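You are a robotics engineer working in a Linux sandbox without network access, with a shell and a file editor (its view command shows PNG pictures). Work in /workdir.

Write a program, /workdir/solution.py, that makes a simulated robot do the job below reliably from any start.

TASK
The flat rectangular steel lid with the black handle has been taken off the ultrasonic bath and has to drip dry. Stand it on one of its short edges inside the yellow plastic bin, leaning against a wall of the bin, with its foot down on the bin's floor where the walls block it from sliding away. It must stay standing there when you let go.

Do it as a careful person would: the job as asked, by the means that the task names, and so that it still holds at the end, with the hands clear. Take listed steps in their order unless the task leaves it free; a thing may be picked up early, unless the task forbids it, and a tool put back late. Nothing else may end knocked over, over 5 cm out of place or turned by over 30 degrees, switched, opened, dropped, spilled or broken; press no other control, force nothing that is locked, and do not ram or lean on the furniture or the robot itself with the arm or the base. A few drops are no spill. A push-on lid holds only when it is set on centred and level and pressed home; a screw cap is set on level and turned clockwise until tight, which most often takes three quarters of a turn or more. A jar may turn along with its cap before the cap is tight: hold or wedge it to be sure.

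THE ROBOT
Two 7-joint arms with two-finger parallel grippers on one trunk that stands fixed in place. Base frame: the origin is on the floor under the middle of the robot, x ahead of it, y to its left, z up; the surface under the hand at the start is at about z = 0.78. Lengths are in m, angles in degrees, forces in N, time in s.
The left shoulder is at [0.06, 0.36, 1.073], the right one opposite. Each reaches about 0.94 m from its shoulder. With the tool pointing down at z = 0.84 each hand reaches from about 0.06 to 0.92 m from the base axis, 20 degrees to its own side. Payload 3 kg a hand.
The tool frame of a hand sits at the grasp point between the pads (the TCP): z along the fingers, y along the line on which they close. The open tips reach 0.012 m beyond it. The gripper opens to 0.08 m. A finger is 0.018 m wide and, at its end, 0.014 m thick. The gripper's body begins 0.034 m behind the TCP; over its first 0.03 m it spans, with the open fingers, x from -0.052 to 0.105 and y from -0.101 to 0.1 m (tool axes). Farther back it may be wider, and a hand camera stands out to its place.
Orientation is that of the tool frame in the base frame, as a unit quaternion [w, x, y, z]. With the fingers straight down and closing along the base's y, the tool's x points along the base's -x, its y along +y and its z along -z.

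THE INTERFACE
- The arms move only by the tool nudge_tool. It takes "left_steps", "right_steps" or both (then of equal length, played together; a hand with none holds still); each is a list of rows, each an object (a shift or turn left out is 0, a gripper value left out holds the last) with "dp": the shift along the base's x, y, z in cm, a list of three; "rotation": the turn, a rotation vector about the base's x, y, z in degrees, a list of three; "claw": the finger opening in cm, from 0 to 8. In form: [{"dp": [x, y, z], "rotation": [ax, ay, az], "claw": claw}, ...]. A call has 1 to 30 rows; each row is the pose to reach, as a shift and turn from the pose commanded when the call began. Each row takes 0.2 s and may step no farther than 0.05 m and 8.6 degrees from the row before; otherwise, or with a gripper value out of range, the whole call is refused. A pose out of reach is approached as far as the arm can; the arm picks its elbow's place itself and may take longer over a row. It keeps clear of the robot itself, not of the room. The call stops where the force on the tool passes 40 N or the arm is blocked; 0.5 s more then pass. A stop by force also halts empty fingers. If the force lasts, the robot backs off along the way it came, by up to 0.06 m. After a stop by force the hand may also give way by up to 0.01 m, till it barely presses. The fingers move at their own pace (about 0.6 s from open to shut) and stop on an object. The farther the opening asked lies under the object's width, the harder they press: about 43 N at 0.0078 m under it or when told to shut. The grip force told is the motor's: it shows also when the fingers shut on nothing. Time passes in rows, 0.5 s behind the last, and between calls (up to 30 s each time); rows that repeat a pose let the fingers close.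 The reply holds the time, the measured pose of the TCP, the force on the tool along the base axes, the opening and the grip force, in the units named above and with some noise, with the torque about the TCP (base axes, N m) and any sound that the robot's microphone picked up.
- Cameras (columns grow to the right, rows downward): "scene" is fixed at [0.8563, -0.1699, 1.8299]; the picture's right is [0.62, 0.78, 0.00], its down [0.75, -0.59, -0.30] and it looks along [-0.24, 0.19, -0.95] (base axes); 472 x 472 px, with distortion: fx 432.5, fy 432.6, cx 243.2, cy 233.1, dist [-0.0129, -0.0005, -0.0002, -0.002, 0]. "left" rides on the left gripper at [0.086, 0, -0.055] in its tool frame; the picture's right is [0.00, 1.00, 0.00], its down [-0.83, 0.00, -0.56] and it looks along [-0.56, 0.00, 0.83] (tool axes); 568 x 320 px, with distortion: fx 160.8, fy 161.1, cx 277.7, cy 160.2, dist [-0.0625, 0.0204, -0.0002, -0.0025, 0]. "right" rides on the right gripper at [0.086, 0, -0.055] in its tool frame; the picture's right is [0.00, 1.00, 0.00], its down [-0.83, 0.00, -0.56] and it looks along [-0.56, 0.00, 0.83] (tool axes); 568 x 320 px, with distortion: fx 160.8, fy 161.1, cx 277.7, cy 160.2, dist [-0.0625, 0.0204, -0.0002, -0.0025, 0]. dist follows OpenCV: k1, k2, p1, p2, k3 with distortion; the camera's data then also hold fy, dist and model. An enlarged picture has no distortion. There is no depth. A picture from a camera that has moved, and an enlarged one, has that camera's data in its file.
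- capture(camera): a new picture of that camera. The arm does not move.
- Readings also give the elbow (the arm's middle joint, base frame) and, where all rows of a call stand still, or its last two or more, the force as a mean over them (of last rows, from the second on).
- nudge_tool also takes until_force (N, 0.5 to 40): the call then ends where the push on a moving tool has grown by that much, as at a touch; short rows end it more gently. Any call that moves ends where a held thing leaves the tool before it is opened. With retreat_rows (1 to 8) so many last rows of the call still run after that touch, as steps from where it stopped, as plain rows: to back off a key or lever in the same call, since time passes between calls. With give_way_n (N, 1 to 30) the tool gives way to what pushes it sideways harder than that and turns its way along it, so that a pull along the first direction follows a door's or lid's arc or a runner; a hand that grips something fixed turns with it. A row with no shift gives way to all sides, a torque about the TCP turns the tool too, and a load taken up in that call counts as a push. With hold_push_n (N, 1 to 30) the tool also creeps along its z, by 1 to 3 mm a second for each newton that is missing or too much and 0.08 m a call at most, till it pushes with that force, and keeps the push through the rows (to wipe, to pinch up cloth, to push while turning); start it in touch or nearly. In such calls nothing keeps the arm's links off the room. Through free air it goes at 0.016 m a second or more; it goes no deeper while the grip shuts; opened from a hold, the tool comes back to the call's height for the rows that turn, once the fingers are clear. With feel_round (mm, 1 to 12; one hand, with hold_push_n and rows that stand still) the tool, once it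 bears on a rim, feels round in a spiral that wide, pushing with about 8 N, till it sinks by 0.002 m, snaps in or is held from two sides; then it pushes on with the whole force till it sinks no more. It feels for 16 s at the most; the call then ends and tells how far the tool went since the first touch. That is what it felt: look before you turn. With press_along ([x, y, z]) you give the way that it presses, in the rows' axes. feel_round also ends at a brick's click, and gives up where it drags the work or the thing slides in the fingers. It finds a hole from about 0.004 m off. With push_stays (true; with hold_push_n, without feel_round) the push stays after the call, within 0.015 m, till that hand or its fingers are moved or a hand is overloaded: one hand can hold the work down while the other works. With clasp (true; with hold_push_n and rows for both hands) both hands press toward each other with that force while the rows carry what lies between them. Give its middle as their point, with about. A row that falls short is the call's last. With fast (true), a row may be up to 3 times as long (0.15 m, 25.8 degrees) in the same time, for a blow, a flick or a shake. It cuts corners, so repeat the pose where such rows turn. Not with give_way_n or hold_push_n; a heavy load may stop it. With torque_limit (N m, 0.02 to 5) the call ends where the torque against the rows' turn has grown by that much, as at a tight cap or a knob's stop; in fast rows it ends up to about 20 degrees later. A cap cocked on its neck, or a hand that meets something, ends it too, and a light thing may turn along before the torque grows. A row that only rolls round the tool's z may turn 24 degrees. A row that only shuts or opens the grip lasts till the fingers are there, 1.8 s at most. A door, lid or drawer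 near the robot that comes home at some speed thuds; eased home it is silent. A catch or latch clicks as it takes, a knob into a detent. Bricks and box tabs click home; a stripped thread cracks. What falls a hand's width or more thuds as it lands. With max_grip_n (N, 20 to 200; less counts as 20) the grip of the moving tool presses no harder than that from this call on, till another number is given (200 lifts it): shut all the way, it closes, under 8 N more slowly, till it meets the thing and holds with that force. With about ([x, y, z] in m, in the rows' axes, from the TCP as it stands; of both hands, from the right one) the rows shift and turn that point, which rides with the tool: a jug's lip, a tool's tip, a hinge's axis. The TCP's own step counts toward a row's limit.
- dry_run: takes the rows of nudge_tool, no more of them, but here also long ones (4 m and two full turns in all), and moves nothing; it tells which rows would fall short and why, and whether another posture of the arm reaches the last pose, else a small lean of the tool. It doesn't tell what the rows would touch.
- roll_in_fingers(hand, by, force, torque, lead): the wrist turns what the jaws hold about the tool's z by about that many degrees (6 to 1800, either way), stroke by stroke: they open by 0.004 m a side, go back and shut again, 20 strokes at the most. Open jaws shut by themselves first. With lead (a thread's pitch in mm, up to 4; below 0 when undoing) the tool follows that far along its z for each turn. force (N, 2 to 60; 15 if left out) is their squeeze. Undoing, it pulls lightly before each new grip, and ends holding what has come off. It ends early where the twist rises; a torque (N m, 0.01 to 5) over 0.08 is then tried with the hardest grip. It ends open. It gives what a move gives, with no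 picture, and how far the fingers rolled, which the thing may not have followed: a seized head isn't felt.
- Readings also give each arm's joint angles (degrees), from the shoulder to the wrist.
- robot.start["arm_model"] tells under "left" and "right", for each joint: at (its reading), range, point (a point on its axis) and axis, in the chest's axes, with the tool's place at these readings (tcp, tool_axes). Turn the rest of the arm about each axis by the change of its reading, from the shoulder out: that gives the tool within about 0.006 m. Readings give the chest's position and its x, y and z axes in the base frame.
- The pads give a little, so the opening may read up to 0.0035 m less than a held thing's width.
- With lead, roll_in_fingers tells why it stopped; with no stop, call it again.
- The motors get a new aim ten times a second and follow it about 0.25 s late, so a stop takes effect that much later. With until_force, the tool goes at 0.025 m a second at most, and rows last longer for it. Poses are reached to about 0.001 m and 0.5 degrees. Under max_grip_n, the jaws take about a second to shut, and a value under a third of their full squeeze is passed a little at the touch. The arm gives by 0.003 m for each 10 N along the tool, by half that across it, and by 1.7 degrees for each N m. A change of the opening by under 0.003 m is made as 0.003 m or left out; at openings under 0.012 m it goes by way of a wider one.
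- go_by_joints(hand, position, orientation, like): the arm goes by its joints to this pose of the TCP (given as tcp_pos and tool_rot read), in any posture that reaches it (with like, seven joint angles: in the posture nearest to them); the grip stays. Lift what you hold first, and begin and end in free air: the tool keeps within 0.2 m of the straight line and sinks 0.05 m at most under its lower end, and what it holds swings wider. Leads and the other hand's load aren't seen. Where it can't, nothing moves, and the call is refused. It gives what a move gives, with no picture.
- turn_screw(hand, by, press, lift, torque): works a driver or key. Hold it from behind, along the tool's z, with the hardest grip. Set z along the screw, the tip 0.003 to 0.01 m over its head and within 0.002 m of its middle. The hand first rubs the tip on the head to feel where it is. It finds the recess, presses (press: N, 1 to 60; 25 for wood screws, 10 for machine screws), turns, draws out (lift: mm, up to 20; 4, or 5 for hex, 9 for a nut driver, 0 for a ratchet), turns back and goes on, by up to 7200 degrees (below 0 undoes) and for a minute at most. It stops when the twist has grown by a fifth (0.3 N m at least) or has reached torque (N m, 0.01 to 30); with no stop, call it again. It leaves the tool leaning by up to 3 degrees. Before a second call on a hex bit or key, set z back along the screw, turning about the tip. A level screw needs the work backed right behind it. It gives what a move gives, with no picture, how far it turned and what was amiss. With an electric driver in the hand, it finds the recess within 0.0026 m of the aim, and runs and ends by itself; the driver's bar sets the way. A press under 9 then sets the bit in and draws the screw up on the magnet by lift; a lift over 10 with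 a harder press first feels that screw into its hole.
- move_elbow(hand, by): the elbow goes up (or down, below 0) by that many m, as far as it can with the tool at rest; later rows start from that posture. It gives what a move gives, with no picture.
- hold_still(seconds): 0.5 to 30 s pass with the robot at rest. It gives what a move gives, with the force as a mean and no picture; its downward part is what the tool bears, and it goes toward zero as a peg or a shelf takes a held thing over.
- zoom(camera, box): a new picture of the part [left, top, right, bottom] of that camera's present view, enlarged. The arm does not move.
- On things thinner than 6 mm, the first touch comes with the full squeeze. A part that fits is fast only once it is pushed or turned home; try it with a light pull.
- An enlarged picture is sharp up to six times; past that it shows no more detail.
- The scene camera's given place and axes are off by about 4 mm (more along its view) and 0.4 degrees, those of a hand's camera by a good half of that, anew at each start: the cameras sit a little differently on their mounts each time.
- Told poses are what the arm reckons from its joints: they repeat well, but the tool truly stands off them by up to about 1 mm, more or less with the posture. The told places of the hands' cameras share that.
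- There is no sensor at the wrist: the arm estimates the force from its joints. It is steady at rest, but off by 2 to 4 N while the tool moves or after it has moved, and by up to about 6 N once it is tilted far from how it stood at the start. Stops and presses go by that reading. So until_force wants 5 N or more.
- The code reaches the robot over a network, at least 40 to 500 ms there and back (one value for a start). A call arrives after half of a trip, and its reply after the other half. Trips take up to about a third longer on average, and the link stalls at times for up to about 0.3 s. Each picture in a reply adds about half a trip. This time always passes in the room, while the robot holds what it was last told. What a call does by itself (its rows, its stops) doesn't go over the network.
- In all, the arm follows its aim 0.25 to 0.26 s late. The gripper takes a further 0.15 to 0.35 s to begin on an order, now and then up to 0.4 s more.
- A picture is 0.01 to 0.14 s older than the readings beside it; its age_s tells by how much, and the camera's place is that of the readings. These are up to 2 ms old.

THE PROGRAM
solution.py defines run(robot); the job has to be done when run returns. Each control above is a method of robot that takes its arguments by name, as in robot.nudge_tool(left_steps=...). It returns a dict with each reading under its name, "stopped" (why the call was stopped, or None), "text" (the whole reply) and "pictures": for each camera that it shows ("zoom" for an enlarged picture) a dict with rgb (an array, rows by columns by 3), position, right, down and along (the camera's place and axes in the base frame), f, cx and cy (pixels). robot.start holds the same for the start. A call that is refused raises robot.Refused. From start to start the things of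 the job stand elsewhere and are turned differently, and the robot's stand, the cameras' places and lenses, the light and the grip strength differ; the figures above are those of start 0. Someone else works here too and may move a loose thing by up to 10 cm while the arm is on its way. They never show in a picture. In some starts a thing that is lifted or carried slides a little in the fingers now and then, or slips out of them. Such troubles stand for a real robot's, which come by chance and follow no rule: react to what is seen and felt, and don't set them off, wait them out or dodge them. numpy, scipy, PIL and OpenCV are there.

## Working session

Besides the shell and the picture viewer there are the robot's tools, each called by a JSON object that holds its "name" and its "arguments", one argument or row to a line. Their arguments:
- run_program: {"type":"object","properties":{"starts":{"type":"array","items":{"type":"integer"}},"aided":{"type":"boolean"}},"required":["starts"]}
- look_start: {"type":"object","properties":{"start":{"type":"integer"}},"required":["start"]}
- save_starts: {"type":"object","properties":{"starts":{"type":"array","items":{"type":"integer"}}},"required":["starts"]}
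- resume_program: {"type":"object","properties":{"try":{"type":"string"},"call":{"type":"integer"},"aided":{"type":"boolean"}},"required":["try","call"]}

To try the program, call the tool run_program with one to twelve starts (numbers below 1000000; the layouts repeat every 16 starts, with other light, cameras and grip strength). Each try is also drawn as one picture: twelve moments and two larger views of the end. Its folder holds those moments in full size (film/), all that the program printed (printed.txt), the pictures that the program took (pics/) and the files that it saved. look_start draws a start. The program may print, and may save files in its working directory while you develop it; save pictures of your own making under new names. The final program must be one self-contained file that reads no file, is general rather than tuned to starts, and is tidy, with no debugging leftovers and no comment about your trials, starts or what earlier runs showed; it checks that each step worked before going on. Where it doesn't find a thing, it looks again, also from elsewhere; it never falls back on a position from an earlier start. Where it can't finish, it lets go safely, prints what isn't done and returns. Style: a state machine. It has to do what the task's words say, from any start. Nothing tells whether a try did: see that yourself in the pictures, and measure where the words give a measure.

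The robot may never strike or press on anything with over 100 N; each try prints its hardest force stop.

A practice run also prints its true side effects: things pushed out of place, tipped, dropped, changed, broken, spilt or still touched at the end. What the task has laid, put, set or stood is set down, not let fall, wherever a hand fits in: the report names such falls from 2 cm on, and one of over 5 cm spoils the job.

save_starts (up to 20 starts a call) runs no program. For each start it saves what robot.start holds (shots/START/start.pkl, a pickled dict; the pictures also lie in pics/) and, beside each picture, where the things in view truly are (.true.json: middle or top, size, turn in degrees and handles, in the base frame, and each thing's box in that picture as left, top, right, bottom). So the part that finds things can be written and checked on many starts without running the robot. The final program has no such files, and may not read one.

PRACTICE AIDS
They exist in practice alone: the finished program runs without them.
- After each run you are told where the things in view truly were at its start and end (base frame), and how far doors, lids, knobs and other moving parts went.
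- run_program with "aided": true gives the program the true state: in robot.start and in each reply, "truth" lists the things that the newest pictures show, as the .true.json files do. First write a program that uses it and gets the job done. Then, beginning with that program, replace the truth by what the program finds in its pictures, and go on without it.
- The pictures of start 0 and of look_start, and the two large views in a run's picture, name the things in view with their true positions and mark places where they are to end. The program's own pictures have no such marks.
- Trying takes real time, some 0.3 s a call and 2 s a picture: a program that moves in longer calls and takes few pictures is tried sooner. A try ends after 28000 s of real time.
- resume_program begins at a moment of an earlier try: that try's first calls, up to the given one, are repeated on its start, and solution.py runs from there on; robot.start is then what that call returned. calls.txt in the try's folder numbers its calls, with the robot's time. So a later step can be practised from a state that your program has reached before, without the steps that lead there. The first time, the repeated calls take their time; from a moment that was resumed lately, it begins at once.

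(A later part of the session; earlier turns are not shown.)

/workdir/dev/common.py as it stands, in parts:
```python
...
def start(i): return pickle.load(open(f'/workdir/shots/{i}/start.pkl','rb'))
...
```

```bash
cd /workdir && sed -n 1140,1523p solution.py
```

```text
            posture = self.arms[hand].swing(self.joints()[hand], goal[None]).joints[0]
        x, y, z, w = Rotation.from_matrix(goal[:3, :3]).as_quat().tolist()
        try:
            self.readings = self.robot.go_by_joints(hand=hand, position=goal[:3, 3].tolist(), orientation=[w, x, y, z],
                                                    like=np.degrees(posture).tolist())
        except self.robot.Refused:
            self.drive(hand, goal, FREE)
        self.check_arrival(hand, goal)

    def go_home(self, hand):
        arm = self.arms[hand]
        if np.degrees(np.abs(self.joints()[hand] - arm.rest)).max() > 8:
            self.swing(hand, arm.parked, arm.rest)

    def withdraw(self, hand):
        """Draw an empty hand back along its fingers, up, and out of the way."""
        if not self.is_at(hand, self.arms[hand].parked, 0.05, 20):
            self.drive(hand, self.tool(hand) @ STAND_OFF, CAREFUL)
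            if not self.is_at(hand, risen(self.tool(hand))):
                self.drive(hand, risen(self.tool(hand)), FREE)
        self.go_home(hand)


class Eyes:
    """Takes pictures, and learns from the hands' cameras how far the scene camera is off."""

    def __init__(self, robot, hands):
        self.robot, self.hands = robot, hands
        self.mounts = dict.fromkeys(HANDS, Mount(np.zeros(3), 0.0018, 0.005))
        self.mounts["scene"] = Mount(np.zeros(3), 0.004, 0.007)
        self.first_views = {camera: self.view(camera, robot.start["pictures"][camera]) for camera in CAMERAS}
        self.first_tools = {hand: hands.tool(hand) for hand in HANDS}

    def view(self, camera, picture):
        return View(camera, picture, self.hands.balls(), self.mounts[camera])

    def whole(self, camera):
        return self.view(camera, self.robot.capture(camera=camera)["pictures"][camera])

    def close_ups(self, points):
        """From each camera that has these points before it, the part of its picture round them."""
        views = []
        for camera, first in self.first_views.items():
            back = self.first_tools[camera] @ inverse(self.hands.tool(camera)) if camera in HANDS else np.eye(4)
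            box = first.box(apply(back, points))
            if box and np.max(np.subtract(box[2:], box[:2]) / first.size) > 0.75:
                views.append(self.whole(camera))
            elif box:
                views.append(self.view(camera, self.robot.zoom(camera=camera, box=box)["pictures"]["zoom"]))
        return views

    def calibrate(self, fit):
        correction = self.mounts["scene"].correction - fit.offsets.get("scene", 0.0)
        self.mounts["scene"] = Mount(correction, 0.0025, 0.002)


# ---------------------------------------------------------------- the job

# Shifts of the hands from their places of rest, to look from elsewhere.
LOOKOUTS = ({}, {"left": shift(0.08, -0.10, -0.05), "right": shift(0.08, 0.16, -0.03)},
            {"left": shift(0.02, 0.06, 0.03), "right": shift(-0.08, -0.17, 0.03)})
EASING_OPENINGS = (0.010, 0.014, 0.019, 0.028)
LIKELY, SURE_HOLD, SURE_BIN, SURE_LID = 0.42, 0.50, 0.55, 0.62     # scores of a fit
PLAUSIBLE, CONVINCING = 0.50, 0.68                                 # the lid's score times its plainness
MOST_RETRIES = 2               # with the lid in a hand, before it is laid back
MOST_RELEASES = 2              # in the bin, for each shifts it a little
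MOST_SETBACKS = 14             # in all

BOX = np.array(list(product((-1, 1), repeat=3)))


def round_lid(lid):
    return apply(lid, BOX * (LID_HALF + 0.02))


def round_bin(bin_pose):
    return apply(bin_pose, BOX * np.append(BIN_RIM_HALF + 0.015, BIN_HEIGHT / 2) + BIN_HEIGHT / 2 * Z)


def lies_flat(lid):
    return lid[2, 3] < BENCH_Z + 0.008


def leans_in_bin(lid, bin_pose):
    """Does the lid lean, however low, with a short edge on the bin's floor?"""
    foot = apply(inverse(bin_pose) @ lid, LID_POINTS[:3] if slope(lid) > 0 else LID_POINTS[-3:])
    return (abs(slope(lid)) > 35 and np.all(np.abs(foot[:, 2] - BIN_FLOOR) < 0.014)
            and np.all(np.abs(foot[:, :2]) < BIN_INSIDE + 0.01))


def stands_in_bin(lid, bin_pose):
    return leans_in_bin(lid, bin_pose) and abs(slope(lid)) > 62


class Job:
    """The state machine.  Each state does one step, checks it, and returns the next state or None."""

    def __init__(self, robot):
        self.hands = Hands(robot)
        self.eyes = Eyes(robot, self.hands)
        self.bin = self.lid = self.bench = self.plan = None
        self.lay_down = None                   # where the lid last lay flat on the bench
        self.holder = self.hold = None         # the hand that has the lid, and its tool in the lid's frame
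        self.setbacks = self.retries = self.releases = 0

    # States

    def survey(self):
        """Find the bin and the lid, from elsewhere if need be."""
        for lookout in LOOKOUTS:
            self.all_home()
            for hand, step in lookout.items():
                self.hands.drive(hand, step @ self.hands.tool(hand), FREE)
            if self.find_both():
                break
        else:
            raise Trouble("the bin and the lid are not both in sight")
        self.all_home()
        return self.finish if self.releases and stands_in_bin(self.lid, self.bin) else self.choose

    def choose(self):
        """Choose the hands' parts, their grips and the place where the lid changes hands."""
        may_go_on = self.setbacks <= MOST_SETBACKS and self.releases < MOST_RELEASES
        self.plan = self.planner().whole_job(self.lid) if may_go_on else None
        if self.plan is None:
            if leans_in_bin(self.lid, self.bin):
                return self.finish
            return self.fetch if may_go_on else self.give_up
        self.lid, self.retries = self.plan.lid, 0
        return self.grasp

    def fetch(self):
        """Pull a lid that lies too far for a grip nearer, with the fingertips on its plate."""
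        drag = self.planner().dragging(self.lid) if lies_flat(self.lid) else None
        if drag is None:
            raise Trouble("the arms cannot get the lid from where it lies")
        self.hands.fingers(drag.hand, 0.0)
        self.hands.swing(drag.hand, drag.first @ STAND_OFF)
        self.measure_lying_lid()
        self.hands.drive(drag.hand, drag.first, CAREFUL, until_force=TOUCH)
        self.hands.press(drag.hand)
        pull = shift(*(drag.last - drag.first)[:3, 3])
        self.hands.drive(drag.hand, pull @ self.hands.tool(drag.hand), GENTLE, **PRESS_DOWN)
        self.hands.withdraw(drag.hand)
        self.setbacks += 1
        return self.survey

    def grasp(self):
        """Take the lid by its handle, looking on the way whether it is still there."""
        hand, grip = self.plan.giver, self.plan.grip
        self.hands.fingers(hand, HANDLE_OPENING)
        self.hands.swing(hand, self.lid @ grip @ STAND_OFF)
        self.eyes.calibrate(self.measure_lying_lid())
        self.hands.move(hand, self.lid @ grip @ STAND_OFF, CAREFUL)
        self.hands.drive(hand, self.lid @ grip, CAREFUL, until_force=TOUCH)
        self.measure_lying_lid()
        if not self.hands.is_at(hand, self.lid @ grip, 0.009, 8):
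            raise Trouble("the handle is not between the fingers")
        self.take(hand, grip)
        return self.lift

    def lift(self):
        self.bear(lifted(self.lid, self.bin), CAREFUL)
        self.bear(self.plan.meeting, LOADED)
        return self.hand_over

    def hand_over(self):
        self.pass_to(OTHER[self.plan.giver], self.plan.pinch, PLATE_OPENING)
        return self.carry

    def carry(self):
        """Find the bin once more, bring the lid over it, and send the free hand to where its camera sees both."""
        views = [self.eyes.whole(camera) for camera in CAMERAS]
        if not self.find_bin(views, self.held_lid()):
            raise Trouble("the bin is not in sight")
        corner = self.planner().best_corner(self.holder, self.hold)
        if corner is None:
            return self.put_back
        self.bear(across_corner(self.bin, corner, OVER_BIN), LOADED)
        viewpoint = self.planner().viewpoint(self.holder, self.hold, corner)
        if viewpoint is not None:
            self.hands.swing(OTHER[self.holder], viewpoint)
        return self.lower

    def lower(self):
        """Bring the foot down into the bin and against both walls, measuring the lid and the bin before each move."""
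        for stance, pace in ((OVER_BIN, CAREFUL), (LOW_IN_BIN, CAREFUL), (SEATED, GENTLE)):
            self.measure_over_bin()
            corner = corner_faced(self.held_lid(), self.bin)
            self.bear(across_corner(self.bin, corner, stance), pace, until_force=TOUCH)
        return self.touch_down

    def touch_down(self):
        """Feel for the bin's floor."""
        goal = shift(z=-SEATED.height - 0.014) @ self.hands.tool(self.holder)
        self.hands.drive(self.holder, goal, FEELING, until_force=TOUCH)
        touched = self.hands.readings["stopped"]
        self.measure_over_bin()
        if not (touched and stands_in_bin(self.held_lid(), self.bin)):
            raise Trouble("the lid's foot is not on the bin's floor")
        return self.release

    def release(self):
        """Open the fingers little by little, so that the lid settles on the wall without a jolt."""
        self.hands.go_home(OTHER[self.holder])
        self.lid = self.held_lid()
        self.releases += 1
        self.let_go(*EASING_OPENINGS, PLATE_OPENING)
        return self.check

    def check(self):
        """See that the lid stands by itself."""
        self.hands.wait(2)
        views = self.eyes.close_ups(np.concatenate([round_lid(self.lid), round_bin(self.bin)]))
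        lid, bin_fit = fit_lid(views, self.lid, ANYWHERE, self.bin), fit_bin(views, self.bin, self.lid)
        self.lid = lid.pose
        stands = score(lid) > SURE_LID and score(bin_fit) > SURE_BIN and stands_in_bin(lid.pose, bin_fit.pose)
        return self.finish if stands else self.survey

    def finish(self):
        print(f"Done: the lid leans in the bin, {90 - abs(slope(self.lid)):.0f} degrees from upright.")

    def recover(self):
        """Clear the empty hands away, then go on from where the lid now is."""
        self.hands.wait(1)
        if self.holder and not self.hands.holds(self.holder):
            self.holder = None
        for hand in HANDS:
            if hand != self.holder:
                if self.hands.readings[f"{hand}_width"] < HANDLE_OPENING / 2:
                    self.hands.fingers(hand, HANDLE_OPENING)
                self.hands.withdraw(hand)
        if self.holder is None:
            return self.give_up if self.setbacks > MOST_SETBACKS else self.survey
        self.bear(raised(self.held_lid()), CAREFUL)
        self.bear(self.plan.meeting, LOADED)
        self.retries += 1
        if self.retries > MOST_RETRIES or self.setbacks > MOST_SETBACKS:
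            return self.put_back
        return self.hand_over if self.holder == self.plan.giver else self.carry

    def put_back(self):
        """Lay the lid flat on the bench again, to start afresh."""
        if self.holder != self.plan.giver:
            self.pass_to(self.plan.giver, self.plan.grip, HANDLE_OPENING)
        spots = np.array([self.lay_down, self.lay_down @ END_FOR_END])
        ways = self.planner().travel(self.holder, self.hands.joints()[self.holder], [spots @ self.hold])
        spot = spots[ways.cost.argmin()]
        self.bear(raised(spot), LOADED)
        self.put_down()
        self.setbacks += 1
        return self.survey

    def give_up(self):
        if self.holder:
            self.put_down()
        print("Not done: the lid does not stand in the bin.")

    def after(self, state, trouble):
        """The state that follows on a trouble."""
        print(f"Setback in {state.__name__}: {trouble}")
        self.setbacks += 3 if state in (self.survey, self.fetch) else 1
        if state == self.give_up:
            return print("Not done: the lid does not stand in the bin.")
        return self.give_up if self.setbacks > MOST_SETBACKS + 2 else self.recover

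    # Looking

    def planner(self):
        return Planner(self.hands.arms, self.hands.joints(), self.bin, self.bench)

    def held_lid(self):
        return self.hands.tool(self.holder) @ inverse(self.hold)

    def find_bin(self, views, lid=None, least=SURE_BIN):
        for guess in bin_guesses(views, self.bin):
            fit = fit_bin_either_way(views, guess, lid)
            if score(fit) > least:
                self.bin = fit.pose
                return True
        return False

    def find_lid(self, views):
        """Look closely at each place where the lid may be, and take the most convincing one."""
        best, lid = PLAUSIBLE, None
        for guess in lid_guesses(views, self.bin):
            rough = fit_lying_lid(views, guess, self.bin)
            if score(rough) * plainness(views, rough.pose, self.bin) > LIKELY:
                close_ups = self.eyes.close_ups(round_lid(rough.pose))
                fit = fit_lying_lid(close_ups, rough.pose, self.bin)
                belief = score(fit) * plainness(close_ups, fit.pose, self.bin)
                if score(fit) > SURE_LID and belief > best:
                    best, lid = belief, fit.pose
            if best > CONVINCING:
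                break
        self.lid = lid
        return lid is not None

    def find_both(self):
        views = [self.eyes.whole(camera) for camera in CAMERAS]
        if not (self.find_bin(views, least=LIKELY) and self.find_lid(views) and self.find_bin(views, self.lid)):
            return False
        self.bench = Bench(views[0], self.bin, self.lid)
        if self.lay_down is None or lies_flat(self.lid):
            self.lay_down = laid_flat(self.lid)
        return True

    def measure_lying_lid(self):
        fit = fit_lying_lid(self.eyes.close_ups(round_lid(self.lid)), self.lid, self.bin)
        if score(fit) < SURE_LID:
            raise Trouble("the lid is no longer where it lay")
        self.lid = fit.pose
        return fit

    def measure_hold(self, views):
        tool = self.hands.tool(self.holder)
        fit = fit_held_lid(views, tool, self.hold, self.bin)
        if score(fit) < SURE_HOLD:
            raise Trouble("the lid is not seen in the fingers")
        self.hold = inverse(fit.pose) @ tool

    def measure_over_bin(self):
        views = self.eyes.close_ups(np.concatenate([round_lid(self.held_lid()), round_bin(self.bin)]))
        self.measure_hold(views)
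        fit = fit_bin_either_way(views, self.bin, self.held_lid())
        if score(fit) < SURE_BIN:
            raise Trouble("the bin is no longer where it stood")
        self.bin = fit.pose

    # Handling

    def all_home(self):
        for hand in HANDS:
            self.hands.go_home(hand)

    def take(self, hand, hold):
        self.hands.fingers(hand, 0.0)
        if not self.hands.holds(hand):
            raise Trouble(f"the {hand} hand did not get hold of the lid")
        self.holder, self.hold = hand, hold

    def bear(self, lid, pace, **options):
        """Move the held lid to a pose."""
        self.hands.move(self.holder, lid @ self.hold, pace, load=apply(inverse(self.hold), LID_POINTS), **options)
        if not self.hands.holds(self.holder):
            raise Trouble("the lid has slipped out")

    def pass_to(self, hand, hold, opening):
        """The free hand takes the lid; only then the other lets go and leaves."""
        giver = self.holder
        self.hands.fingers(hand, opening)
        self.measure_hold(self.eyes.close_ups(round_lid(self.held_lid())))
        self.hands.swing(hand, self.held_lid() @ hold @ STAND_OFF)
        self.measure_hold(self.eyes.close_ups(round_lid(self.held_lid())))
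        self.hands.move(hand, self.held_lid() @ hold @ STAND_OFF, CAREFUL)
        self.hands.move(hand, self.held_lid() @ hold, CAREFUL, until_force=TOUCH)
        self.take(hand, hold)
        self.hands.fingers(giver, HANDLE_OPENING)
        self.hands.withdraw(giver)
        if not self.hands.holds(hand):
            raise Trouble("the lid has slipped out")

    def put_down(self):
        """Lower the held lid till it touches, and leave it there."""
        height = apply(self.held_lid(), LID_POINTS)[:, 2].min() - BENCH_Z
        goal = shift(z=-height - 0.002) @ self.hands.tool(self.holder)
        self.hands.drive(self.holder, goal, CAREFUL, until_force=TOUCH)
        self.let_go(HANDLE_OPENING)

    def let_go(self, *openings):
        hand, self.holder = self.holder, None
        for opening in openings:
            self.hands.fingers(hand, opening)
        self.hands.withdraw(hand)


def run(robot):
    job = Job(robot)
    state = job.survey
    while state:
        try:
            state = state()
        except (Trouble, robot.Refused) as trouble:
            state = job.after(state, trouble)
```

```bash
cd /workdir && ls runs/036_start2041 runs/036_start2041/film && ls runs/036_start2041/pics | head -80 | tr '\n' ' ' && echo && cut -c1-230 runs/036_start2041/calls.txt | sed -n 1,48p
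```

```text
runs/036_start2041:
calls.txt
film
film.png
pics
printed.txt
solution.py

runs/036_start2041/film:
00_0s.png
01_37s.png
02_62s.png
03_77s.png
04_106s.png
05_125s.png
06_152s.png
07_189s.png
08_222s.png
09_260s.png
10_293s.png
11_327s.png
000_left.json 000_left.png 000_right.json 000_right.png 000_scene.json 000_scene.png 003_scene.json 003_scene.png 004_left.json 004_left.png 005_right.json 005_right.png 006_zoom.json 006_zoom.png 007_zoom.json 007_zoom.png 008_zoom.json 008_zoom.png 012_zoom.json 012_zoom.png 013_left.json 013_left.png 014_zoom.json 014_zoom.png 018_zoom.json 018_zoom.png 019_left.json 019_left.png 020_zoom.json 020_zoom.png 027_zoom.json 027_zoom.png 028_left.json 028_left.png 029_zoom.json 029_zoom.png 032_zoom.json 032_zoom.png 033_left.json 033_left.png 034_zoom.json 034_zoom.png 044_scene.json 044_scene.png 045_left.json 045_left.png 046_right.json 046_right.png 054_scene.json 054_scene.png 055_left.json 055_left.png 056_right.json 056_right.png 057_zoom.json 057_zoom.png 058_zoom.json 058_zoom.png 059_zoom.json 059_zoom.png 060_zoom.json 060_zoom.png 064_scene.json 064_scene.png 065_left.json 065_left.png 066_right.json 066_right.png 067_zoom.json 067_zoom.png 069_zoom.json 069_zoom.png 070_zoom.json 070_zoom.png 076_scene.json 076_scene.png 077_left.json 077_left.png 078_right.json 078_right.png 
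1 2.2 s go_by_joints
2 3.5 s go_by_joints
3 3.7 s capture
4 4.1 s capture
5 4.5 s capture
6 6.0 s zoom
7 6.5 s zoom
8 6.8 s zoom
9 25.2 s nudge_tool
10 27.8 s go_by_joints
11 28.1 s zoom
12 28.5 s capture
13 28.9 s zoom
14 30.4 s nudge_tool
15 34.0 s nudge_tool
16 34.3 s zoom
17 34.7 s capture
18 35.1 s zoom
19 37.0 s nudge_tool
20 40.0 s nudge_tool
21 43.5 s nudge_tool
22 45.0 s nudge_tool
23 45.3 s zoom
24 45.8 s capture
25 46.2 s zoom
26 49.8 s go_by_joints
27 50.1 s zoom
28 50.5 s capture
29 50.9 s zoom
30 52.6 s nudge_tool
31 56.2 s nudge_tool
32 58.1 s nudge_tool
33 59.7 s nudge_tool
34 61.6 s nudge_tool
35 63.0 s nudge_tool
36 65.5 s go_by_joints
37 65.8 s capture
38 66.2 s capture
39 66.6 s capture
40 69.5 s nudge_tool
41 71.3 s hold_still
42 72.8 s nudge_tool
43 74.8 s nudge_tool
44 76.7 s go_by_joints
45 77.0 s capture
46 77.3 s capture
47 77.8 s capture
48 78.5 s zoom
```

```bash
cd /workdir && cat dev/harness.py && cat dev/summ.py && cat dev/ed.py && ls dev src
```

```text
# ======== dev harness
import pickle, sys, time, traceback
class Proxy:
    def __init__(s,robot):
        s._r=robot; s.start=robot.start; s.Refused=robot.Refused; s.log=[('start',{},robot.start)]; s.T={}; s.cases=[]; s.upd(robot.start); s.clock=0
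    def upd(s,r):
        t=r.get('truth')
        if t:
            for o in (t['things'] if isinstance(t,dict) else t): s.T[o['name']]=o
    def __getattr__(s,name):
        def f(**kw):
            r=getattr(s._r,name)(**kw); s.log.append((name,kw,r)); s.upd(r)
            if 'clock' in r:
                s.clock=r['clock']
                extra=[l for l in r['text'].split('\n') if l.strip() and not l.startswith(('left','right','clock','chest','stop','hardest'))]
                hs=[h for h in HANDS if h+'_steps' in kw or kw.get('hand')==h]
                print(f'  #{len(s.log)-1} {name} t={s.clock}',*[f"{h} n={len(kw.get(h+'_steps',[]))} p={r[h+'_tcp_pos']} F={r[h+'_force']} w={r[h+'_width']} g={r[h+'_grasp_force']} q={np.round(r[h+'_joint angles']).astype(int).tolist()}" for h in hs],('like '+str(np.round(np.subtract(r[kw['hand']+'_joint angles'],kw['like'])).astype(int).tolist()) if 'like' in kw else ''),f"ey={r['left_elbow'][1]:.3f}" if 'left' in hs else '',r['stopped'] or '',*extra)
            return r
        return f
def _instrument(P):
    G=globals(); np.set_printoptions(precision=1,suppress=True,linewidth=200)
    def wrap(name,thing):
        f=G[name]
        def g(views,*a,**k):
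            if G.get('_depth'): return f(views,*a,**k)
            G['_depth']=1
            try: r=f(views,*a,**k)
            finally: G['_depth']=0
            T=P.T.get(thing); e=''
            if len(views)>1: P.cases.append(dict(name=name,n=len(P.log)-1,views=[(v.camera,v.index,v.balls,tuple(v.mount)) for v in views],args=a,pose=r.pose,T=dict(P.T)))
            if T:
                c=apply(r.pose,np.array([[0,0,.0125 if thing=='bath lid' else .0625]]))[0]
                e=f"ERR {1000*(c-T['centre'])} {(heading(r.pose)-T['yaw']+90)%180-90:.1f}"
            d=''
            if name=='fit_held_lid':
                c=inverse(a[0])@r.pose@a[1]; d=f'slid {1000*c[:3,3]} {np.degrees(turn_between(np.eye(4),c))}'
            if len(views)>1: print(f"    #{len(P.log)-1} {name} {''.join(v.camera[0] for v in views)} {score(r):.2f}",'/'.join(f'{r.match[k]:.2f}' for k in sorted(r.match)),np.round(r.pose[:3,3],3).tolist(),f'hd {heading(r.pose):.0f} sl {slope(r.pose):.1f}',d,e)
            return r
        G[name]=g
    for n in ('fit_lying_lid','fit_held_lid','fit_lid'): wrap(n,'bath lid')
    wrap('fit_bin','parts bin')
    f0=Eyes.view
    def view(self,camera,picture):
        v=f0(self,camera,picture); v.index=len(P.log)-1; return v
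    Eyes.view=view
    def st(name):
        f=getattr(Job,name)
        def g(self):
            print('STATE',name); t=time.process_time(); r=f(self)
            if name=='choose' and self.plan:
                p=self.plan; print(f"  PLAN {p.giver} cost {p.cost:.2f} gripz {np.round(p.grip[:3,2],2).tolist()} meet {np.round(p.meeting[:3,3],2).tolist()} yaw {heading(p.meeting):.0f} pinch {np.round(p.pinch[:2,3],3).tolist()} dir {np.round(p.pinch[:2,2],2).tolist()} edge {self.bench.edge:.3f} cpu {time.process_time()-t:.1f}")
            return r
        g.__name__=name; setattr(Job,name,g)
    for n in 'survey choose fetch grasp lift hand_over carry lower touch_down release check recover put_back give_up'.split(): st(n)
_run=run
def run(robot):
    real=sys.stdout; sys.stdout=out=open('out.txt','w',buffering=1)
    P=Proxy(robot); _instrument(P)
    try: _run(P)
    except Exception: traceback.print_exc(file=out)
    finally:
        sys.stdout=real; out.close(); pickle.dump(P.log,open('log.pkl','wb')); pickle.dump(P.cases,open('cases.pkl','wb'))
        print(*[l.strip()[:90] for l in open('out.txt') if l.startswith(('Setback','Done','Not done','Traceback'))],sep=' | ')
import sys,glob,re
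for d in sorted(glob.glob('/workdir/runs/'+sys.argv[1])):
    t=open(d+'/out.txt').read(); L=t.split('\n')
    ey=max(map(float,re.findall(r'ey=([\d.]+)',t)))
    def sc(name): 
        v=[float(x) for x in re.findall(name+r' \w+ ([\d.]+)',t)]; return v
    st=None; S={}
    for l in L:
        if l.startswith('STATE'): st=l.split()[1]
        m=re.search(r'(fit_\w+) \w+ ([\d.]+)',l)
        if m and st not in('survey','carry'): S.setdefault(m[1][4:8],[]).append(float(m[2]))
    slid=[np for np in re.findall(r'slid \[([^\]]*)\] \[([^\]]*)\]',t)]
    ms=max([max(abs(float(x)) for x in a.split()) for a,b in slid],default=0); mr=max([max(abs(float(x)) for x in b.split()) for a,b in slid],default=0)
    F=max(sum(float(x)**2 for x in f.split(','))**.5 for f in re.findall(r'F=\[([^\]]*)\]',t))
    g=re.findall(r'w=0.00[5-9]\d* g=([\d.]+)',t)
    print(d.split('/')[-1],f'ey {ey:.3f} F {F:.0f} g {g[0] if g else None} slid {ms:.0f}mm {mr:.0f}deg',{k:min(v) for k,v in S.items()},re.findall(r'PLAN (\w)\w+ cost ([\d.]+)',t),'LEANT' if 'leant' in t else '','STOP' if 'force stop' in t else '','FETCH' if 'fetch' in t else '')
def sub(f,a,b):
    f='/workdir/src/'+f if not f.startswith('dev/') else '/workdir/'+f
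    s=open(f).read(); assert s.count(a)==1,(f,s.count(a),a); open(f,'w').write(s.replace(a,b))
def between(f,a,b,new):
    f='/workdir/src/'+f
    s=open(f).read(); i=s.index(a); j=s.index(b,i); open(f,'w').write(s[:i]+new+s[j:])
dev:
aided1.py
aided2.py
cases.py
common.py
draw.py
ed.py
exp_base.py
force_drag.py
force_drop.py
force_fault.py
force_rim.py
force_slide.py
force_watch.py
harness.py
lib.py
replay.py
resume_shim.py
slip.py
solution_v2_41deg.py
solution_v3_steep.py
statics.py
summ.py
t_bias.py
t_cover.py
t_elbow.py
t_far.py
t_far2.py
t_flip.py
t_held.py
t_log.py
t_model.py
t_plain.py
t_plan.py
t_sag.py
t_score.py
t_shelf.py
t_slips.py
t_view.py
t_vis.py
t_where.py
unused.py

src:
a_head.py
b_arm.py
c_plan.py
d_view.py
e_fit.py
f_robot.py
g_job.py
```

```bash
cd /workdir && python3 -c "
from PIL import Image
d='runs/036_start2041/pics/'
a=[Image.open(d+n).convert('RGB') for n in ['044_scene.png','045_left.png','046_right.png','032_zoom.png','034_zoom.png']]
W=Image.new('RGB',(1500,1000))
W.paste(a[0].resize((700,700)),(0,0)); W.paste(a[1].resize((795,448)),(705,0)); W.paste(a[2].resize((795,448)),(705,452))
W.paste(a[3].resize((300,int(300*a[3].size[1]/a[3].size[0]))),(0,702)); W.paste(a[4].resize((380,int(380*a[4].size[1]/a[4].size[0]))),(310,702))
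W.save('/tmp/m.png')
"; cat runs/036_start2041/pics/046_right.json; cat dev/resume_shim.py; cat dev/slip.py | head -60
```

```text
{"position": [0.6276, -0.0025, 1.0653], "right": [-0.2651, 0.4336, 0.8612], "down": [0.9028, -0.2021, 0.3796], "along": [0.3387, 0.8781, -0.338], "f": 160.8, "cx": 277.7, "cy": 160.2, "fy": 161.1, "dist": [-0.0625, 0.0204, -0.0002, -0.0025, 0], "model": "radial", "age_s": 0.049}
_run0=run
def run(robot):
    first=pickle.load(open('/workdir/shots/3/start.pkl','rb'))
    st=dict(first); st.update({k:v for k,v in robot.start.items() if k!='pictures'})
    st['pictures']={c:robot.capture(camera=c)['pictures'][c] for c in CAMERAS}
    class R:
        start=st; Refused=robot.Refused
        def __getattr__(s,n): return getattr(robot,n)
    _run0(R())
import pickle,sys,glob,numpy as np
for d in sys.argv[1:]:
    f=glob.glob(d+'/**/log.pkl',recursive=True)
    if not f: continue
    log=pickle.load(open(f[0],'rb')); out=[]
    for e in log:
        if e['belief'] is not None and e['cam']=='scene':
            B=e['belief']; c=B[:3,3]+0.0125*B[:3,2]
            out.append(f"{e['tag']}{np.round(1000*(np.array(e['T']['bath lid']['centre'])-c)@B[:3,:3]).astype(int).tolist()}")
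    print(d,*out)
```

View /tmp/m.png

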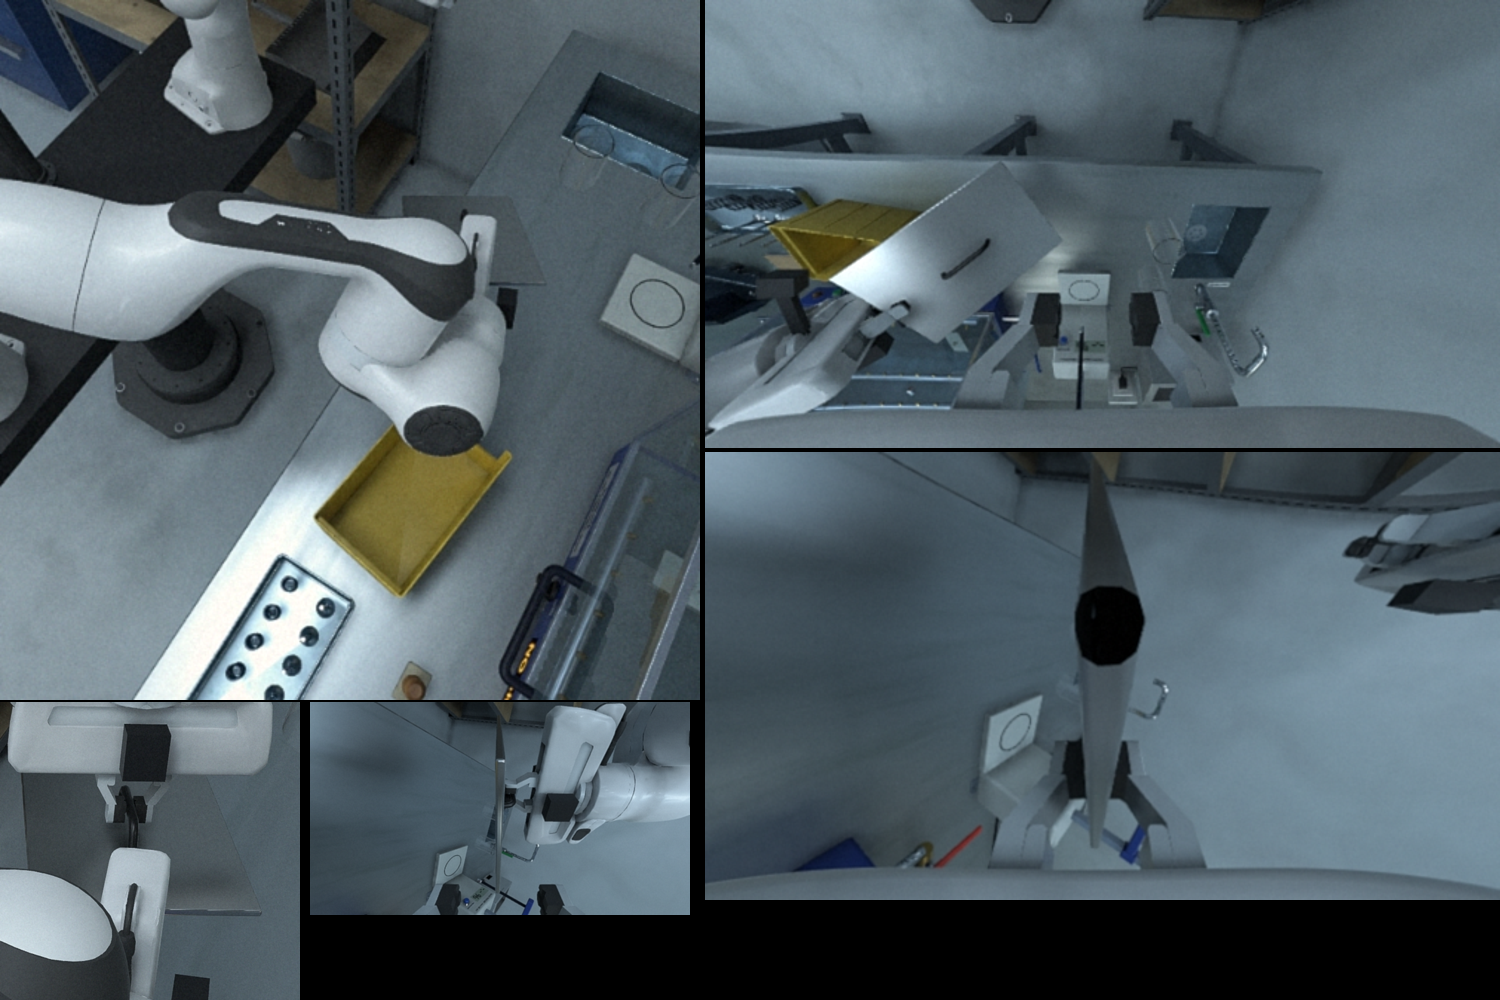

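```bash
cd /workdir && cat src/*.py dev/harness.py > solution.py && python3 -c "import ast;ast.parse(open('solution.py').read())"
```

```text
(no output)
```

{"name": "run_program", "arguments": {
  "starts": [2041,2040]
}}

```text
start 2041: the program ran to its end; ended at 151 s after 93 calls; force stops 0; side effects: none; picture: runs/037_start2041/film.png
truly, at the start (base frame, m): bath lid middle [0.677, 0.088, 0.796], turned -4.0 degrees; parts bin middle [0.755, -0.162, 0.842], turned 170.0 degrees; valve spring middle [0.672, -0.349, 0.805], turned -90.0 degrees; valve spring middle [0.672, -0.391, 0.805], turned -50.0 degrees; engine valve middle [0.73, -0.349, 0.835], turned -90.0 degrees; engine valve middle [0.73, -0.391, 0.835], turned -90.0 degrees; valve spring middle [0.672, -0.433, 0.805], turned -10.0 degrees; engine valve middle [0.73, -0.433, 0.835], turned -90.0 degrees; valve spring middle [0.672, -0.475, 0.805], turned 30.0 degrees; engine valve middle [0.73, -0.475, 0.835], turned -90.0 degrees; long steel tray middle [0.7, -0.449, 0.791], turned -90.0 degrees
truly, at the end (base frame, m): bath lid middle [0.76, -0.117, 0.915], turned -144.0 degrees; parts bin middle [0.759, -0.153, 0.842], turned 173.0 degrees; valve spring middle [0.672, -0.349, 0.805], turned -90.0 degrees; valve spring middle [0.672, -0.391, 0.805], turned -50.0 degrees; valve spring middle [0.672, -0.433, 0.805], turned -10.0 degrees; engine valve middle [0.73, -0.349, 0.835], turned -90.0 degrees; engine valve middle [0.73, -0.391, 0.835], turned -90.0 degrees; valve spring middle [0.672, -0.475, 0.805], turned 30.0 degrees; engine valve middle [0.73, -0.433, 0.835], turned -90.0 degrees
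truly, parts that move: measure button slides from 0 (shut) to 4 (open) mm: -0 at the start, -0 to -0 on the way, -0 at the end; air pressure selector turns from -45 (shut) to 45 (open) degrees: 45 at the start, 45 to 45 on the way, 45 at the end; air valve lever turns from 0 (shut) to 90 (open) degrees: 0 at the start, 0 to 0 on the way, 0 at the end; tester probe slides from 0 (shut) to 110 (open) mm: 0 at the start, 0 to 0 on the way, 0 at the end; blow-off hood turns from 0 (shut) to 105 (open) degrees: -0 at the start, -0 to -0 on the way, -0 at the end; blow-off start button slides from 0 (shut) to 4 (open) mm: -0 at the start, -0 to -0 on the way, -0 at the end; blow-off stop button slides from 0 (shut) to 4 (open) mm: -0 at the start, -0 to -0 on the way, -0 at the end
Setback in lift: the left hand did not arrive: stopped in row 4 (left hand): the held thin | Done: the lid leans in the bin, 13 degrees from upright.

start 2040: the program ran to its end; ended at 91 s after 70 calls; force stops 0; side effects: none; picture: runs/037_start2040/film.png
truly, at the start (base frame, m): bath lid middle [0.723, 0.248, 0.796], turned -68.0 degrees; parts bin middle [0.825, -0.113, 0.842], turned -10.0 degrees; valve spring middle [0.722, -0.286, 0.805], turned -90.0 degrees; valve spring middle [0.722, -0.328, 0.805], turned -50.0 degrees; engine valve middle [0.78, -0.286, 0.835], turned -90.0 degrees; engine valve middle [0.78, -0.328, 0.835], turned -90.0 degrees; valve spring middle [0.722, -0.37, 0.805], turned -10.0 degrees; lab beaker middle [0.78, 0.47, 0.827], turned -90.0 degrees; engine valve middle [0.78, -0.37, 0.835], turned -90.0 degrees; valve spring middle [0.722, -0.412, 0.805], turned 30.0 degrees; engine valve middle [0.78, -0.412, 0.835],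 turned -90.0 degrees; long steel tray middle [0.75, -0.386, 0.791], turned -90.0 degrees
truly, at the end (base frame, m): bath lid middle [0.817, -0.154, 0.915], turned 124.0 degrees; parts bin middle [0.828, -0.119, 0.842], turned -12.0 degrees; valve spring middle [0.722, -0.286, 0.805], turned -90.0 degrees; valve spring middle [0.722, -0.328, 0.805], turned -50.0 degrees; valve spring middle [0.722, -0.37, 0.805], turned -10.0 degrees; valve spring middle [0.722, -0.412, 0.805], turned 30.0 degrees
truly, parts that move: tester probe slides from 0 (shut) to 110 (open) mm: 0 at the start, 0 to 0 on the way, 0 at the end; air valve lever turns from 0 (shut) to 90 (open) degrees: 0 at the start, 0 to 0 on the way, 0 at the end; rinse water lever turns from 0 (shut) to 80 (open) degrees: 0 at the start, 0 to 0 on the way, 0 at the end; measure button slides from 0 (shut) to 4 (open) mm: -0 at the start, -0 to -0 on the way, -0 at the end; blow-off hood turns from 0 (shut) to 105 (open) degrees: -0 at the start, -0 to -0 on the way, -0 at the end; air pressure selector turns from -45 (shut) to 45 (open) degrees: 45 at the start, 45 to 45 on the way, 45 at the end; blow-off stop button slides from 0 (shut) to 4 (open) mm: -0 at the start, -0 to -0 on the way, -0 at the end
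Done: the lid leans in the bin, 11 degrees from upright.
```

```bash
cd /workdir && cat > solution.py <<'EOF'
def run(robot):
    print(robot.start["text"])
    robot.capture(camera="scene")
EOF
grep -E "STATE|PLAN|nudge|go_by" runs/037_start2041/out.txt | cut -c1-210 | sed -n 1,70p
```

```text
STATE survey
  #1 go_by_joints t=2.2 left n=0 p=[0.5028, 0.3484, 1.189] F=[1.2, -1.4, 1.0] w=0.0799 g=0.0 q=[-26, -23, 23, 123, 9, 79, -5] like [0, 0, 0, 0, 0, 0, 0] ey=0.308 
  #2 go_by_joints t=3.5 right n=0 p=[0.498, -0.2789, 1.163] F=[0.0, 3.3, -0.3] w=0.0799 g=0.1 q=[5, -20, 5, 126, 1, 75, 9] like [-1, 0, 1, 0, 0, 0, 0]  
STATE choose
  PLAN left cost 1.54 gripz [0.0, 0.0, -1.0] meet [0.65, 0.15, 0.99] yaw -60 pinch [0.112, 0.0] dir [-0.98, 0.21] edge 0.568 cpu 12.7
STATE grasp
  #9 nudge_tool t=21.5 left n=2 p=[0.5029, 0.3485, 1.1888] F=[1.1, -0.7, 0.6] w=0.032 g=0.0 q=[-26, -23, 23, 123, 9, 79, -5]  ey=0.308 
  #10 go_by_joints t=24.3 left n=0 p=[0.6774, 0.0888, 0.8749] F=[0.8, 0.9, 1.5] w=0.032 g=0.0 q=[15, 36, 10, 98, -8, 47, 25] like [0, 0, 0, 0, 0, 0, 0] ey=0.281 
  #14 nudge_tool t=26.9 left n=2 p=[0.6785, 0.089, 0.8753] F=[-0.6, -0.1, 1.0] w=0.032 g=0.0 q=[15, 36, 10, 98, -8, 47, 24]  ey=0.282 
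  #15 nudge_tool t=30.6 left n=6 p=[0.6784, 0.0882, 0.8041] F=[0.3, 0.7, 2.7] w=0.032 g=0.0 q=[16, 43, 9, 96, -9, 41, 25]  ey=0.272 
  #19 nudge_tool t=33.5 left n=2 p=[0.6784, 0.0882, 0.8044] F=[0.0, 0.3, 2.6] w=0.0075 g=33.9 q=[16, 43, 9, 97, -9, 41, 26]  ey=0.272 
STATE lift
  #20 nudge_tool t=35.1 left n=11 p=[0.6783, 0.0881, 0.8506] F=[0.7, 0.2, 0.5] w=0.0 g=26.0 q=[15, 38, 10, 98, -8, 45, 24]  ey=0.279 stopped in row 4 (left hand): the held thing left the tool; the commanded pos
STATE recover
  #22 nudge_tool t=38.3 left n=2 p=[0.6783, 0.0883, 0.8503] F=[0.2, 0.5, 0.7] w=0.032 g=0.1 q=[15, 38, 10, 98, -8, 45, 24]  ey=0.279 
  #23 nudge_tool t=40.3 left n=6 p=[0.6779, 0.0883, 0.9209] F=[0.8, -0.5, -0.5] w=0.032 g=0.1 q=[15, 32, 10, 97, -7, 52, 24]  ey=0.286 
  #24 nudge_tool t=42.4 left n=7 p=[0.6781, 0.0886, 1.1293] F=[0.1, 0.3, 0.3] w=0.032 g=0.2 q=[15, 22, 11, 80, -4, 78, 22]  ey=0.295 
  #25 go_by_joints t=44.7 left n=0 p=[0.5031, 0.3489, 1.1891] F=[2.0, -0.8, 1.5] w=0.032 g=0.0 q=[-26, -23, 23, 123, 9, 79, -5] like [0, 0, 0, 0, 0, 0, 0] ey=0.308 
STATE survey
STATE choose
  PLAN left cost 1.48 gripz [0.0, 0.0, -1.0] meet [0.66, 0.15, 0.99] yaw -60 pinch [0.112, 0.0] dir [-0.98, 0.21] edge 0.576 cpu 12.4
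STATE grasp
  #32 nudge_tool t=61.6 left n=2 p=[0.503, 0.3489, 1.189] F=[1.6, -0.8, 1.2] w=0.032 g=0.2 q=[-26, -23, 22, 123, 9, 79, -5]  ey=0.309 
  #33 go_by_joints t=64.3 left n=0 p=[0.678, 0.0887, 0.8754] F=[-0.4, 0.9, 2.0] w=0.032 g=0.0 q=[14, 36, 10, 98, -8, 48, 25] like [0, 0, 0, 0, 0, 0, 0] ey=0.283 
  #37 nudge_tool t=66.8 left n=2 p=[0.6791, 0.0895, 0.8744] F=[-0.1, 0.0, 1.3] w=0.032 g=0.1 q=[14, 36, 10, 98, -8, 47, 25]  ey=0.283 
  #38 nudge_tool t=70.4 left n=6 p=[0.679, 0.0899, 0.8056] F=[-0.5, 1.6, 2.3] w=0.032 g=0.0 q=[15, 43, 9, 97, -10, 41, 26]  ey=0.274 
  #42 nudge_tool t=73.2 left n=2 p=[0.6789, 0.09, 0.8057] F=[0.1, 0.7, 2.9] w=0.0075 g=34.2 q=[15, 43, 9, 97, -10, 41, 26]  ey=0.275 
STATE lift
  #43 nudge_tool t=76.2 left n=11 p=[0.6785, 0.09, 0.9495] F=[0.5, 0.6, -1.4] w=0.0075 g=33.8 q=[14, 29, 11, 96, -6, 55, 24]  ey=0.290 
  #44 nudge_tool t=79.9 left n=14 p=[0.65, 0.1641, 1.0121] F=[0.7, -1.3, -1.1] w=0.0071 g=34.1 q=[-15, 10, 32, 123, 32, 29, -69]  ey=0.350 
STATE hand_over
  #45 nudge_tool t=81.5 right n=2 p=[0.4983, -0.279, 1.1628] F=[0.6, 1.7, -0.5] w=0.0551 g=0.1 q=[5, -20, 5, 126, 1, 75, 9]   
  #49 go_by_joints t=86.0 right n=0 p=[0.7205, 0.0148, 1.0752] F=[0.6, 2.0, 1.6] w=0.0551 g=0.1 q=[10, 41, 10, 71, 57, 77, -24] like [0, 0, 0, 0, 0, 0, 0]  
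  #53 nudge_tool t=88.8 right n=2 p=[0.7199, 0.0143, 1.0755] F=[-2.1, 2.3, 0.5] w=0.0551 g=0.2 q=[10, 41, 10, 71, 57, 76, -24]   
  #54 nudge_tool t=92.3 right n=6 p=[0.7016, 0.0739, 1.041] F=[0.4, 0.1, -0.5] w=0.0551 g=0.0 q=[14, 43, 12, 73, 58, 69, -25]   
  #55 nudge_tool t=94.5 right n=2 p=[0.7019, 0.0736, 1.0412] F=[0.9, 1.0, -0.5] w=0.0058 g=34.4 q=[14, 43, 12, 73, 58, 69, -25]   
  #56 nudge_tool t=96.1 left n=2 p=[0.6502, 0.1638, 1.0122] F=[0.3, -0.3, 0.0] w=0.0323 g=0.0 q=[-15, 10, 32, 123, 32, 29, -69]  ey=0.350 
  #57 nudge_tool t=98.0 left n=6 p=[0.6322, 0.1941, 1.0727] F=[-0.3, -1.2, 0.1] w=0.0323 g=0.1 q=[-18, 0, 31, 124, 35, 39, -71]  ey=0.342 
  #58 nudge_tool t=99.4 left n=3 p=[0.6322, 0.1943, 1.1303] F=[1.0, -0.1, -0.3] w=0.0323 g=0.1 q=[-18, -4, 30, 120, 33, 47, -68]  ey=0.337 
  #59 go_by_joints t=101.8 left n=0 p=[0.5033, 0.3483, 1.189] F=[1.9, 0.0, 1.4] w=0.0323 g=0.0 q=[-26, -23, 23, 123, 9, 79, -5] like [0, 0, 0, 0, 0, 0, 0] ey=0.307 
STATE carry
  #63 nudge_tool t=108.4 right n=23 p=[0.7389, -0.1658, 1.171] F=[0.0, 2.0, -0.8] w=0.0058 g=34.6 q=[35, 23, -21, 77, -3, 72, 84]   
  #64 go_by_joints t=110.7 left n=0 p=[0.3939, -0.0315, 1.1303] F=[0.4, 0.9, 0.1] w=0.0323 g=0.0 q=[-11, -41, 60, 141, 32, 33, 10] like [1, 1, -1, 0, -2, 0, 1] ey=0.257 
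STATE lower
  #68 nudge_tool t=113.5 right n=2 p=[0.7329, -0.1576, 1.1718] F=[0.6, 3.2, -1.9] w=0.0058 g=34.1 q=[36, 22, -21, 78, -5, 71, 86]   
  #72 nudge_tool t=121.1 right n=10 p=[0.7311, -0.156, 1.0394] F=[0.2, 2.7, -1.4] w=0.0058 g=34.0 q=[39, 25, -23, 94, -4, 53, 88]   
  #76 nudge_tool t=125.7 right n=11 p=[0.7306, -0.1322, 1.0335] F=[-0.3, 0.0, -1.0] w=0.0058 g=33.7 q=[37, 24, -19, 98, -3, 44, 77]   
STATE touch_down
  #77 nudge_tool t=129.2 right n=17 p=[0.7305, -0.1327, 1.0239] F=[0.6, 2.2, 1.2] w=0.0058 g=33.5 q=[37, 24, -19, 99, -2, 42, 77]   stopped in row 13 (right hand): the force on the tool changed by as much as wa
STATE release
  #81 go_by_joints t=133.6 left n=0 p=[0.5028, 0.3476, 1.1888] F=[0.4, 0.6, 1.8] w=0.0323 g=0.1 q=[-27, -23, 24, 123, 10, 79, -5] like [-1, 0, 1, 0, 1, 0, 0] ey=0.305 
  #82 nudge_tool t=135.2 right n=2 p=[0.7312, -0.1318, 1.024] F=[-0.7, 2.9, 0.5] w=0.0099 g=0.3 q=[37, 24, -19, 99, -3, 42, 77]   
  #83 nudge_tool t=136.6 right n=2 p=[0.7312, -0.1319, 1.024] F=[-0.8, 3.1, 0.4] w=0.0139 g=0.5 q=[37, 24, -19, 99, -3, 42, 77]   
  #84 nudge_tool t=138.1 right n=2 p=[0.7311, -0.1319, 1.024] F=[-0.8, 3.0, 0.5] w=0.0187 g=0.2 q=[37, 24, -19, 99, -3, 42, 77]   
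  #85 nudge_tool t=139.8 right n=2 p=[0.7312, -0.1319, 1.024] F=[-0.6, 3.1, 0.5] w=0.0279 g=0.1 q=[37, 24, -19, 99, -3, 42, 77]   
  #86 nudge_tool t=141.3 right n=2 p=[0.7311, -0.1319, 1.024] F=[-0.6, 3.1, 0.5] w=0.0547 g=0.0 q=[37, 24, -19, 99, -3, 42, 77]   
  #87 nudge_tool t=143.3 right n=6 p=[0.7088, -0.1275, 1.0898] F=[0.9, 1.8, -2.1] w=0.0547 g=0.0 q=[39, 17, -20, 99, -6, 49, 79]   
  #88 nudge_tool t=144.6 right n=3 p=[0.7088, -0.1275, 1.1303] F=[0.5, 1.7, -1.2] w=0.0547 g=0.0 q=[39, 16, -19, 95, -6, 55, 78]   
  #89 go_by_joints t=147.2 right n=0 p=[0.4982, -0.2787, 1.1624] F=[1.1, 3.7, -0.5] w=0.0547 g=0.1 q=[6, -20, 4, 126, 1, 75, 9] like [0, 0, 0, 0, 0, 0, 0]  
STATE check
```

{"name": "resume_program", "arguments": {
  "try": "036_start2041",
  "call": 40
}}

```text
start 2041: the program ran to its end; ended at 70 s after 1 calls; force stops 0; side effects: sonic lid on the floor; picture: runs/038_start2041/film.png
truly, at the start (base frame, m): bath lid middle [0.677, 0.088, 0.796], turned -4.0 degrees; parts bin middle [0.755, -0.162, 0.842], turned 170.0 degrees; valve spring middle [0.672, -0.349, 0.805], turned -90.0 degrees; valve spring middle [0.672, -0.391, 0.805], turned -50.0 degrees; engine valve middle [0.73, -0.349, 0.835], turned -90.0 degrees; engine valve middle [0.73, -0.391, 0.835], turned -90.0 degrees; valve spring middle [0.672, -0.433, 0.805], turned -10.0 degrees; engine valve middle [0.73, -0.433, 0.835], turned -90.0 degrees; valve spring middle [0.672, -0.475, 0.805], turned 30.0 degrees; engine valve middle [0.73, -0.475, 0.835], turned -90.0 degrees; long steel tray middle [0.7, -0.449, 0.791], turned -90.0 degrees
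truly, at the end (base frame, m): bath lid middle [0.227, -0.414, 0.138], turned 61.0 degrees; parts bin middle [0.755, -0.162, 0.842], turned 170.0 degrees; blow-off hood middle [1.087, -0.23, 1.064], turned to -0.0 degrees (shut 0.0, open 105.0); air pressure selector middle [0.977, -0.171, 0.814], turned to 45.0 degrees (shut -45.0, open 45.0); engine valve middle [0.73, -0.349, 0.835], turned -90.0 degrees; tester probe middle [0.977, 0.33, 1.089], slid to 0.0 (shut 0.0, open 0.11)
truly, parts that move: measure button slides from 0 (shut) to 4 (open) mm: -0 at the start, -0 to -0 on the way, -0 at the end; air pressure selector turns from -45 (shut) to 45 (open) degrees: 45 at the start, 45 to 45 on the way, 45 at the end; air valve lever turns from 0 (shut) to 90 (open) degrees: 0 at the start, 0 to 0 on the way, 0 at the end; tester probe slides from 0 (shut) to 110 (open) mm: 0 at the start, 0 to 0 on the way, 0 at the end; blow-off hood turns from 0 (shut) to 105 (open) degrees: -0 at the start, -0 to -0 on the way, -0 at the end
clock: 69.5
left_tcp_pos: [0.5028, 0.3485, 1.1886]
left_tool_rot: [-0.004, -0.012, 1.0, -0.003]
left_force: [0.3, -1.2, 1.9]
left_ft_torque: [0.04, -0.05, -0.01]
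left_width: 0.0323
left_grasp_force: 0.0
left_joint angles: [-26.5, -23.1, 23.3, 123.0, 9.4, 79.0, -5.3]
left_elbow: [0.0261, 0.3071, 1.3931]
right_tcp_pos: [0.7147, -0.0321, 1.1281]
right_tool_rot: [0.041, 0.161, 0.934, 0.317]
right_force: [-1.1, 1.7, -0.7]
right_ft_torque: [-0.01, 0.12, -0.16]
right_width: 0.0
right_grasp_force: 26.3
right_joint angles: [23.1, 19.9, -1.7, 91.9, 39.1, 49.8, 20.3]
right_elbow: [0.2309, -0.2901, 1.3419]
right joints allow a turn about the tool's z of: [100.0, -270.0]
chest position: [-0.0001, 0.0001, 1.0729]
chest axes: [[1.0, 0.0, 0.0001], [0.0, 1.0, 0.0001], [-0.0001, -0.0001, 1.0]]
heard: thud
stopped in row 11 (right hand): the held thing left the tool; the commanded pose is now the measured one
```

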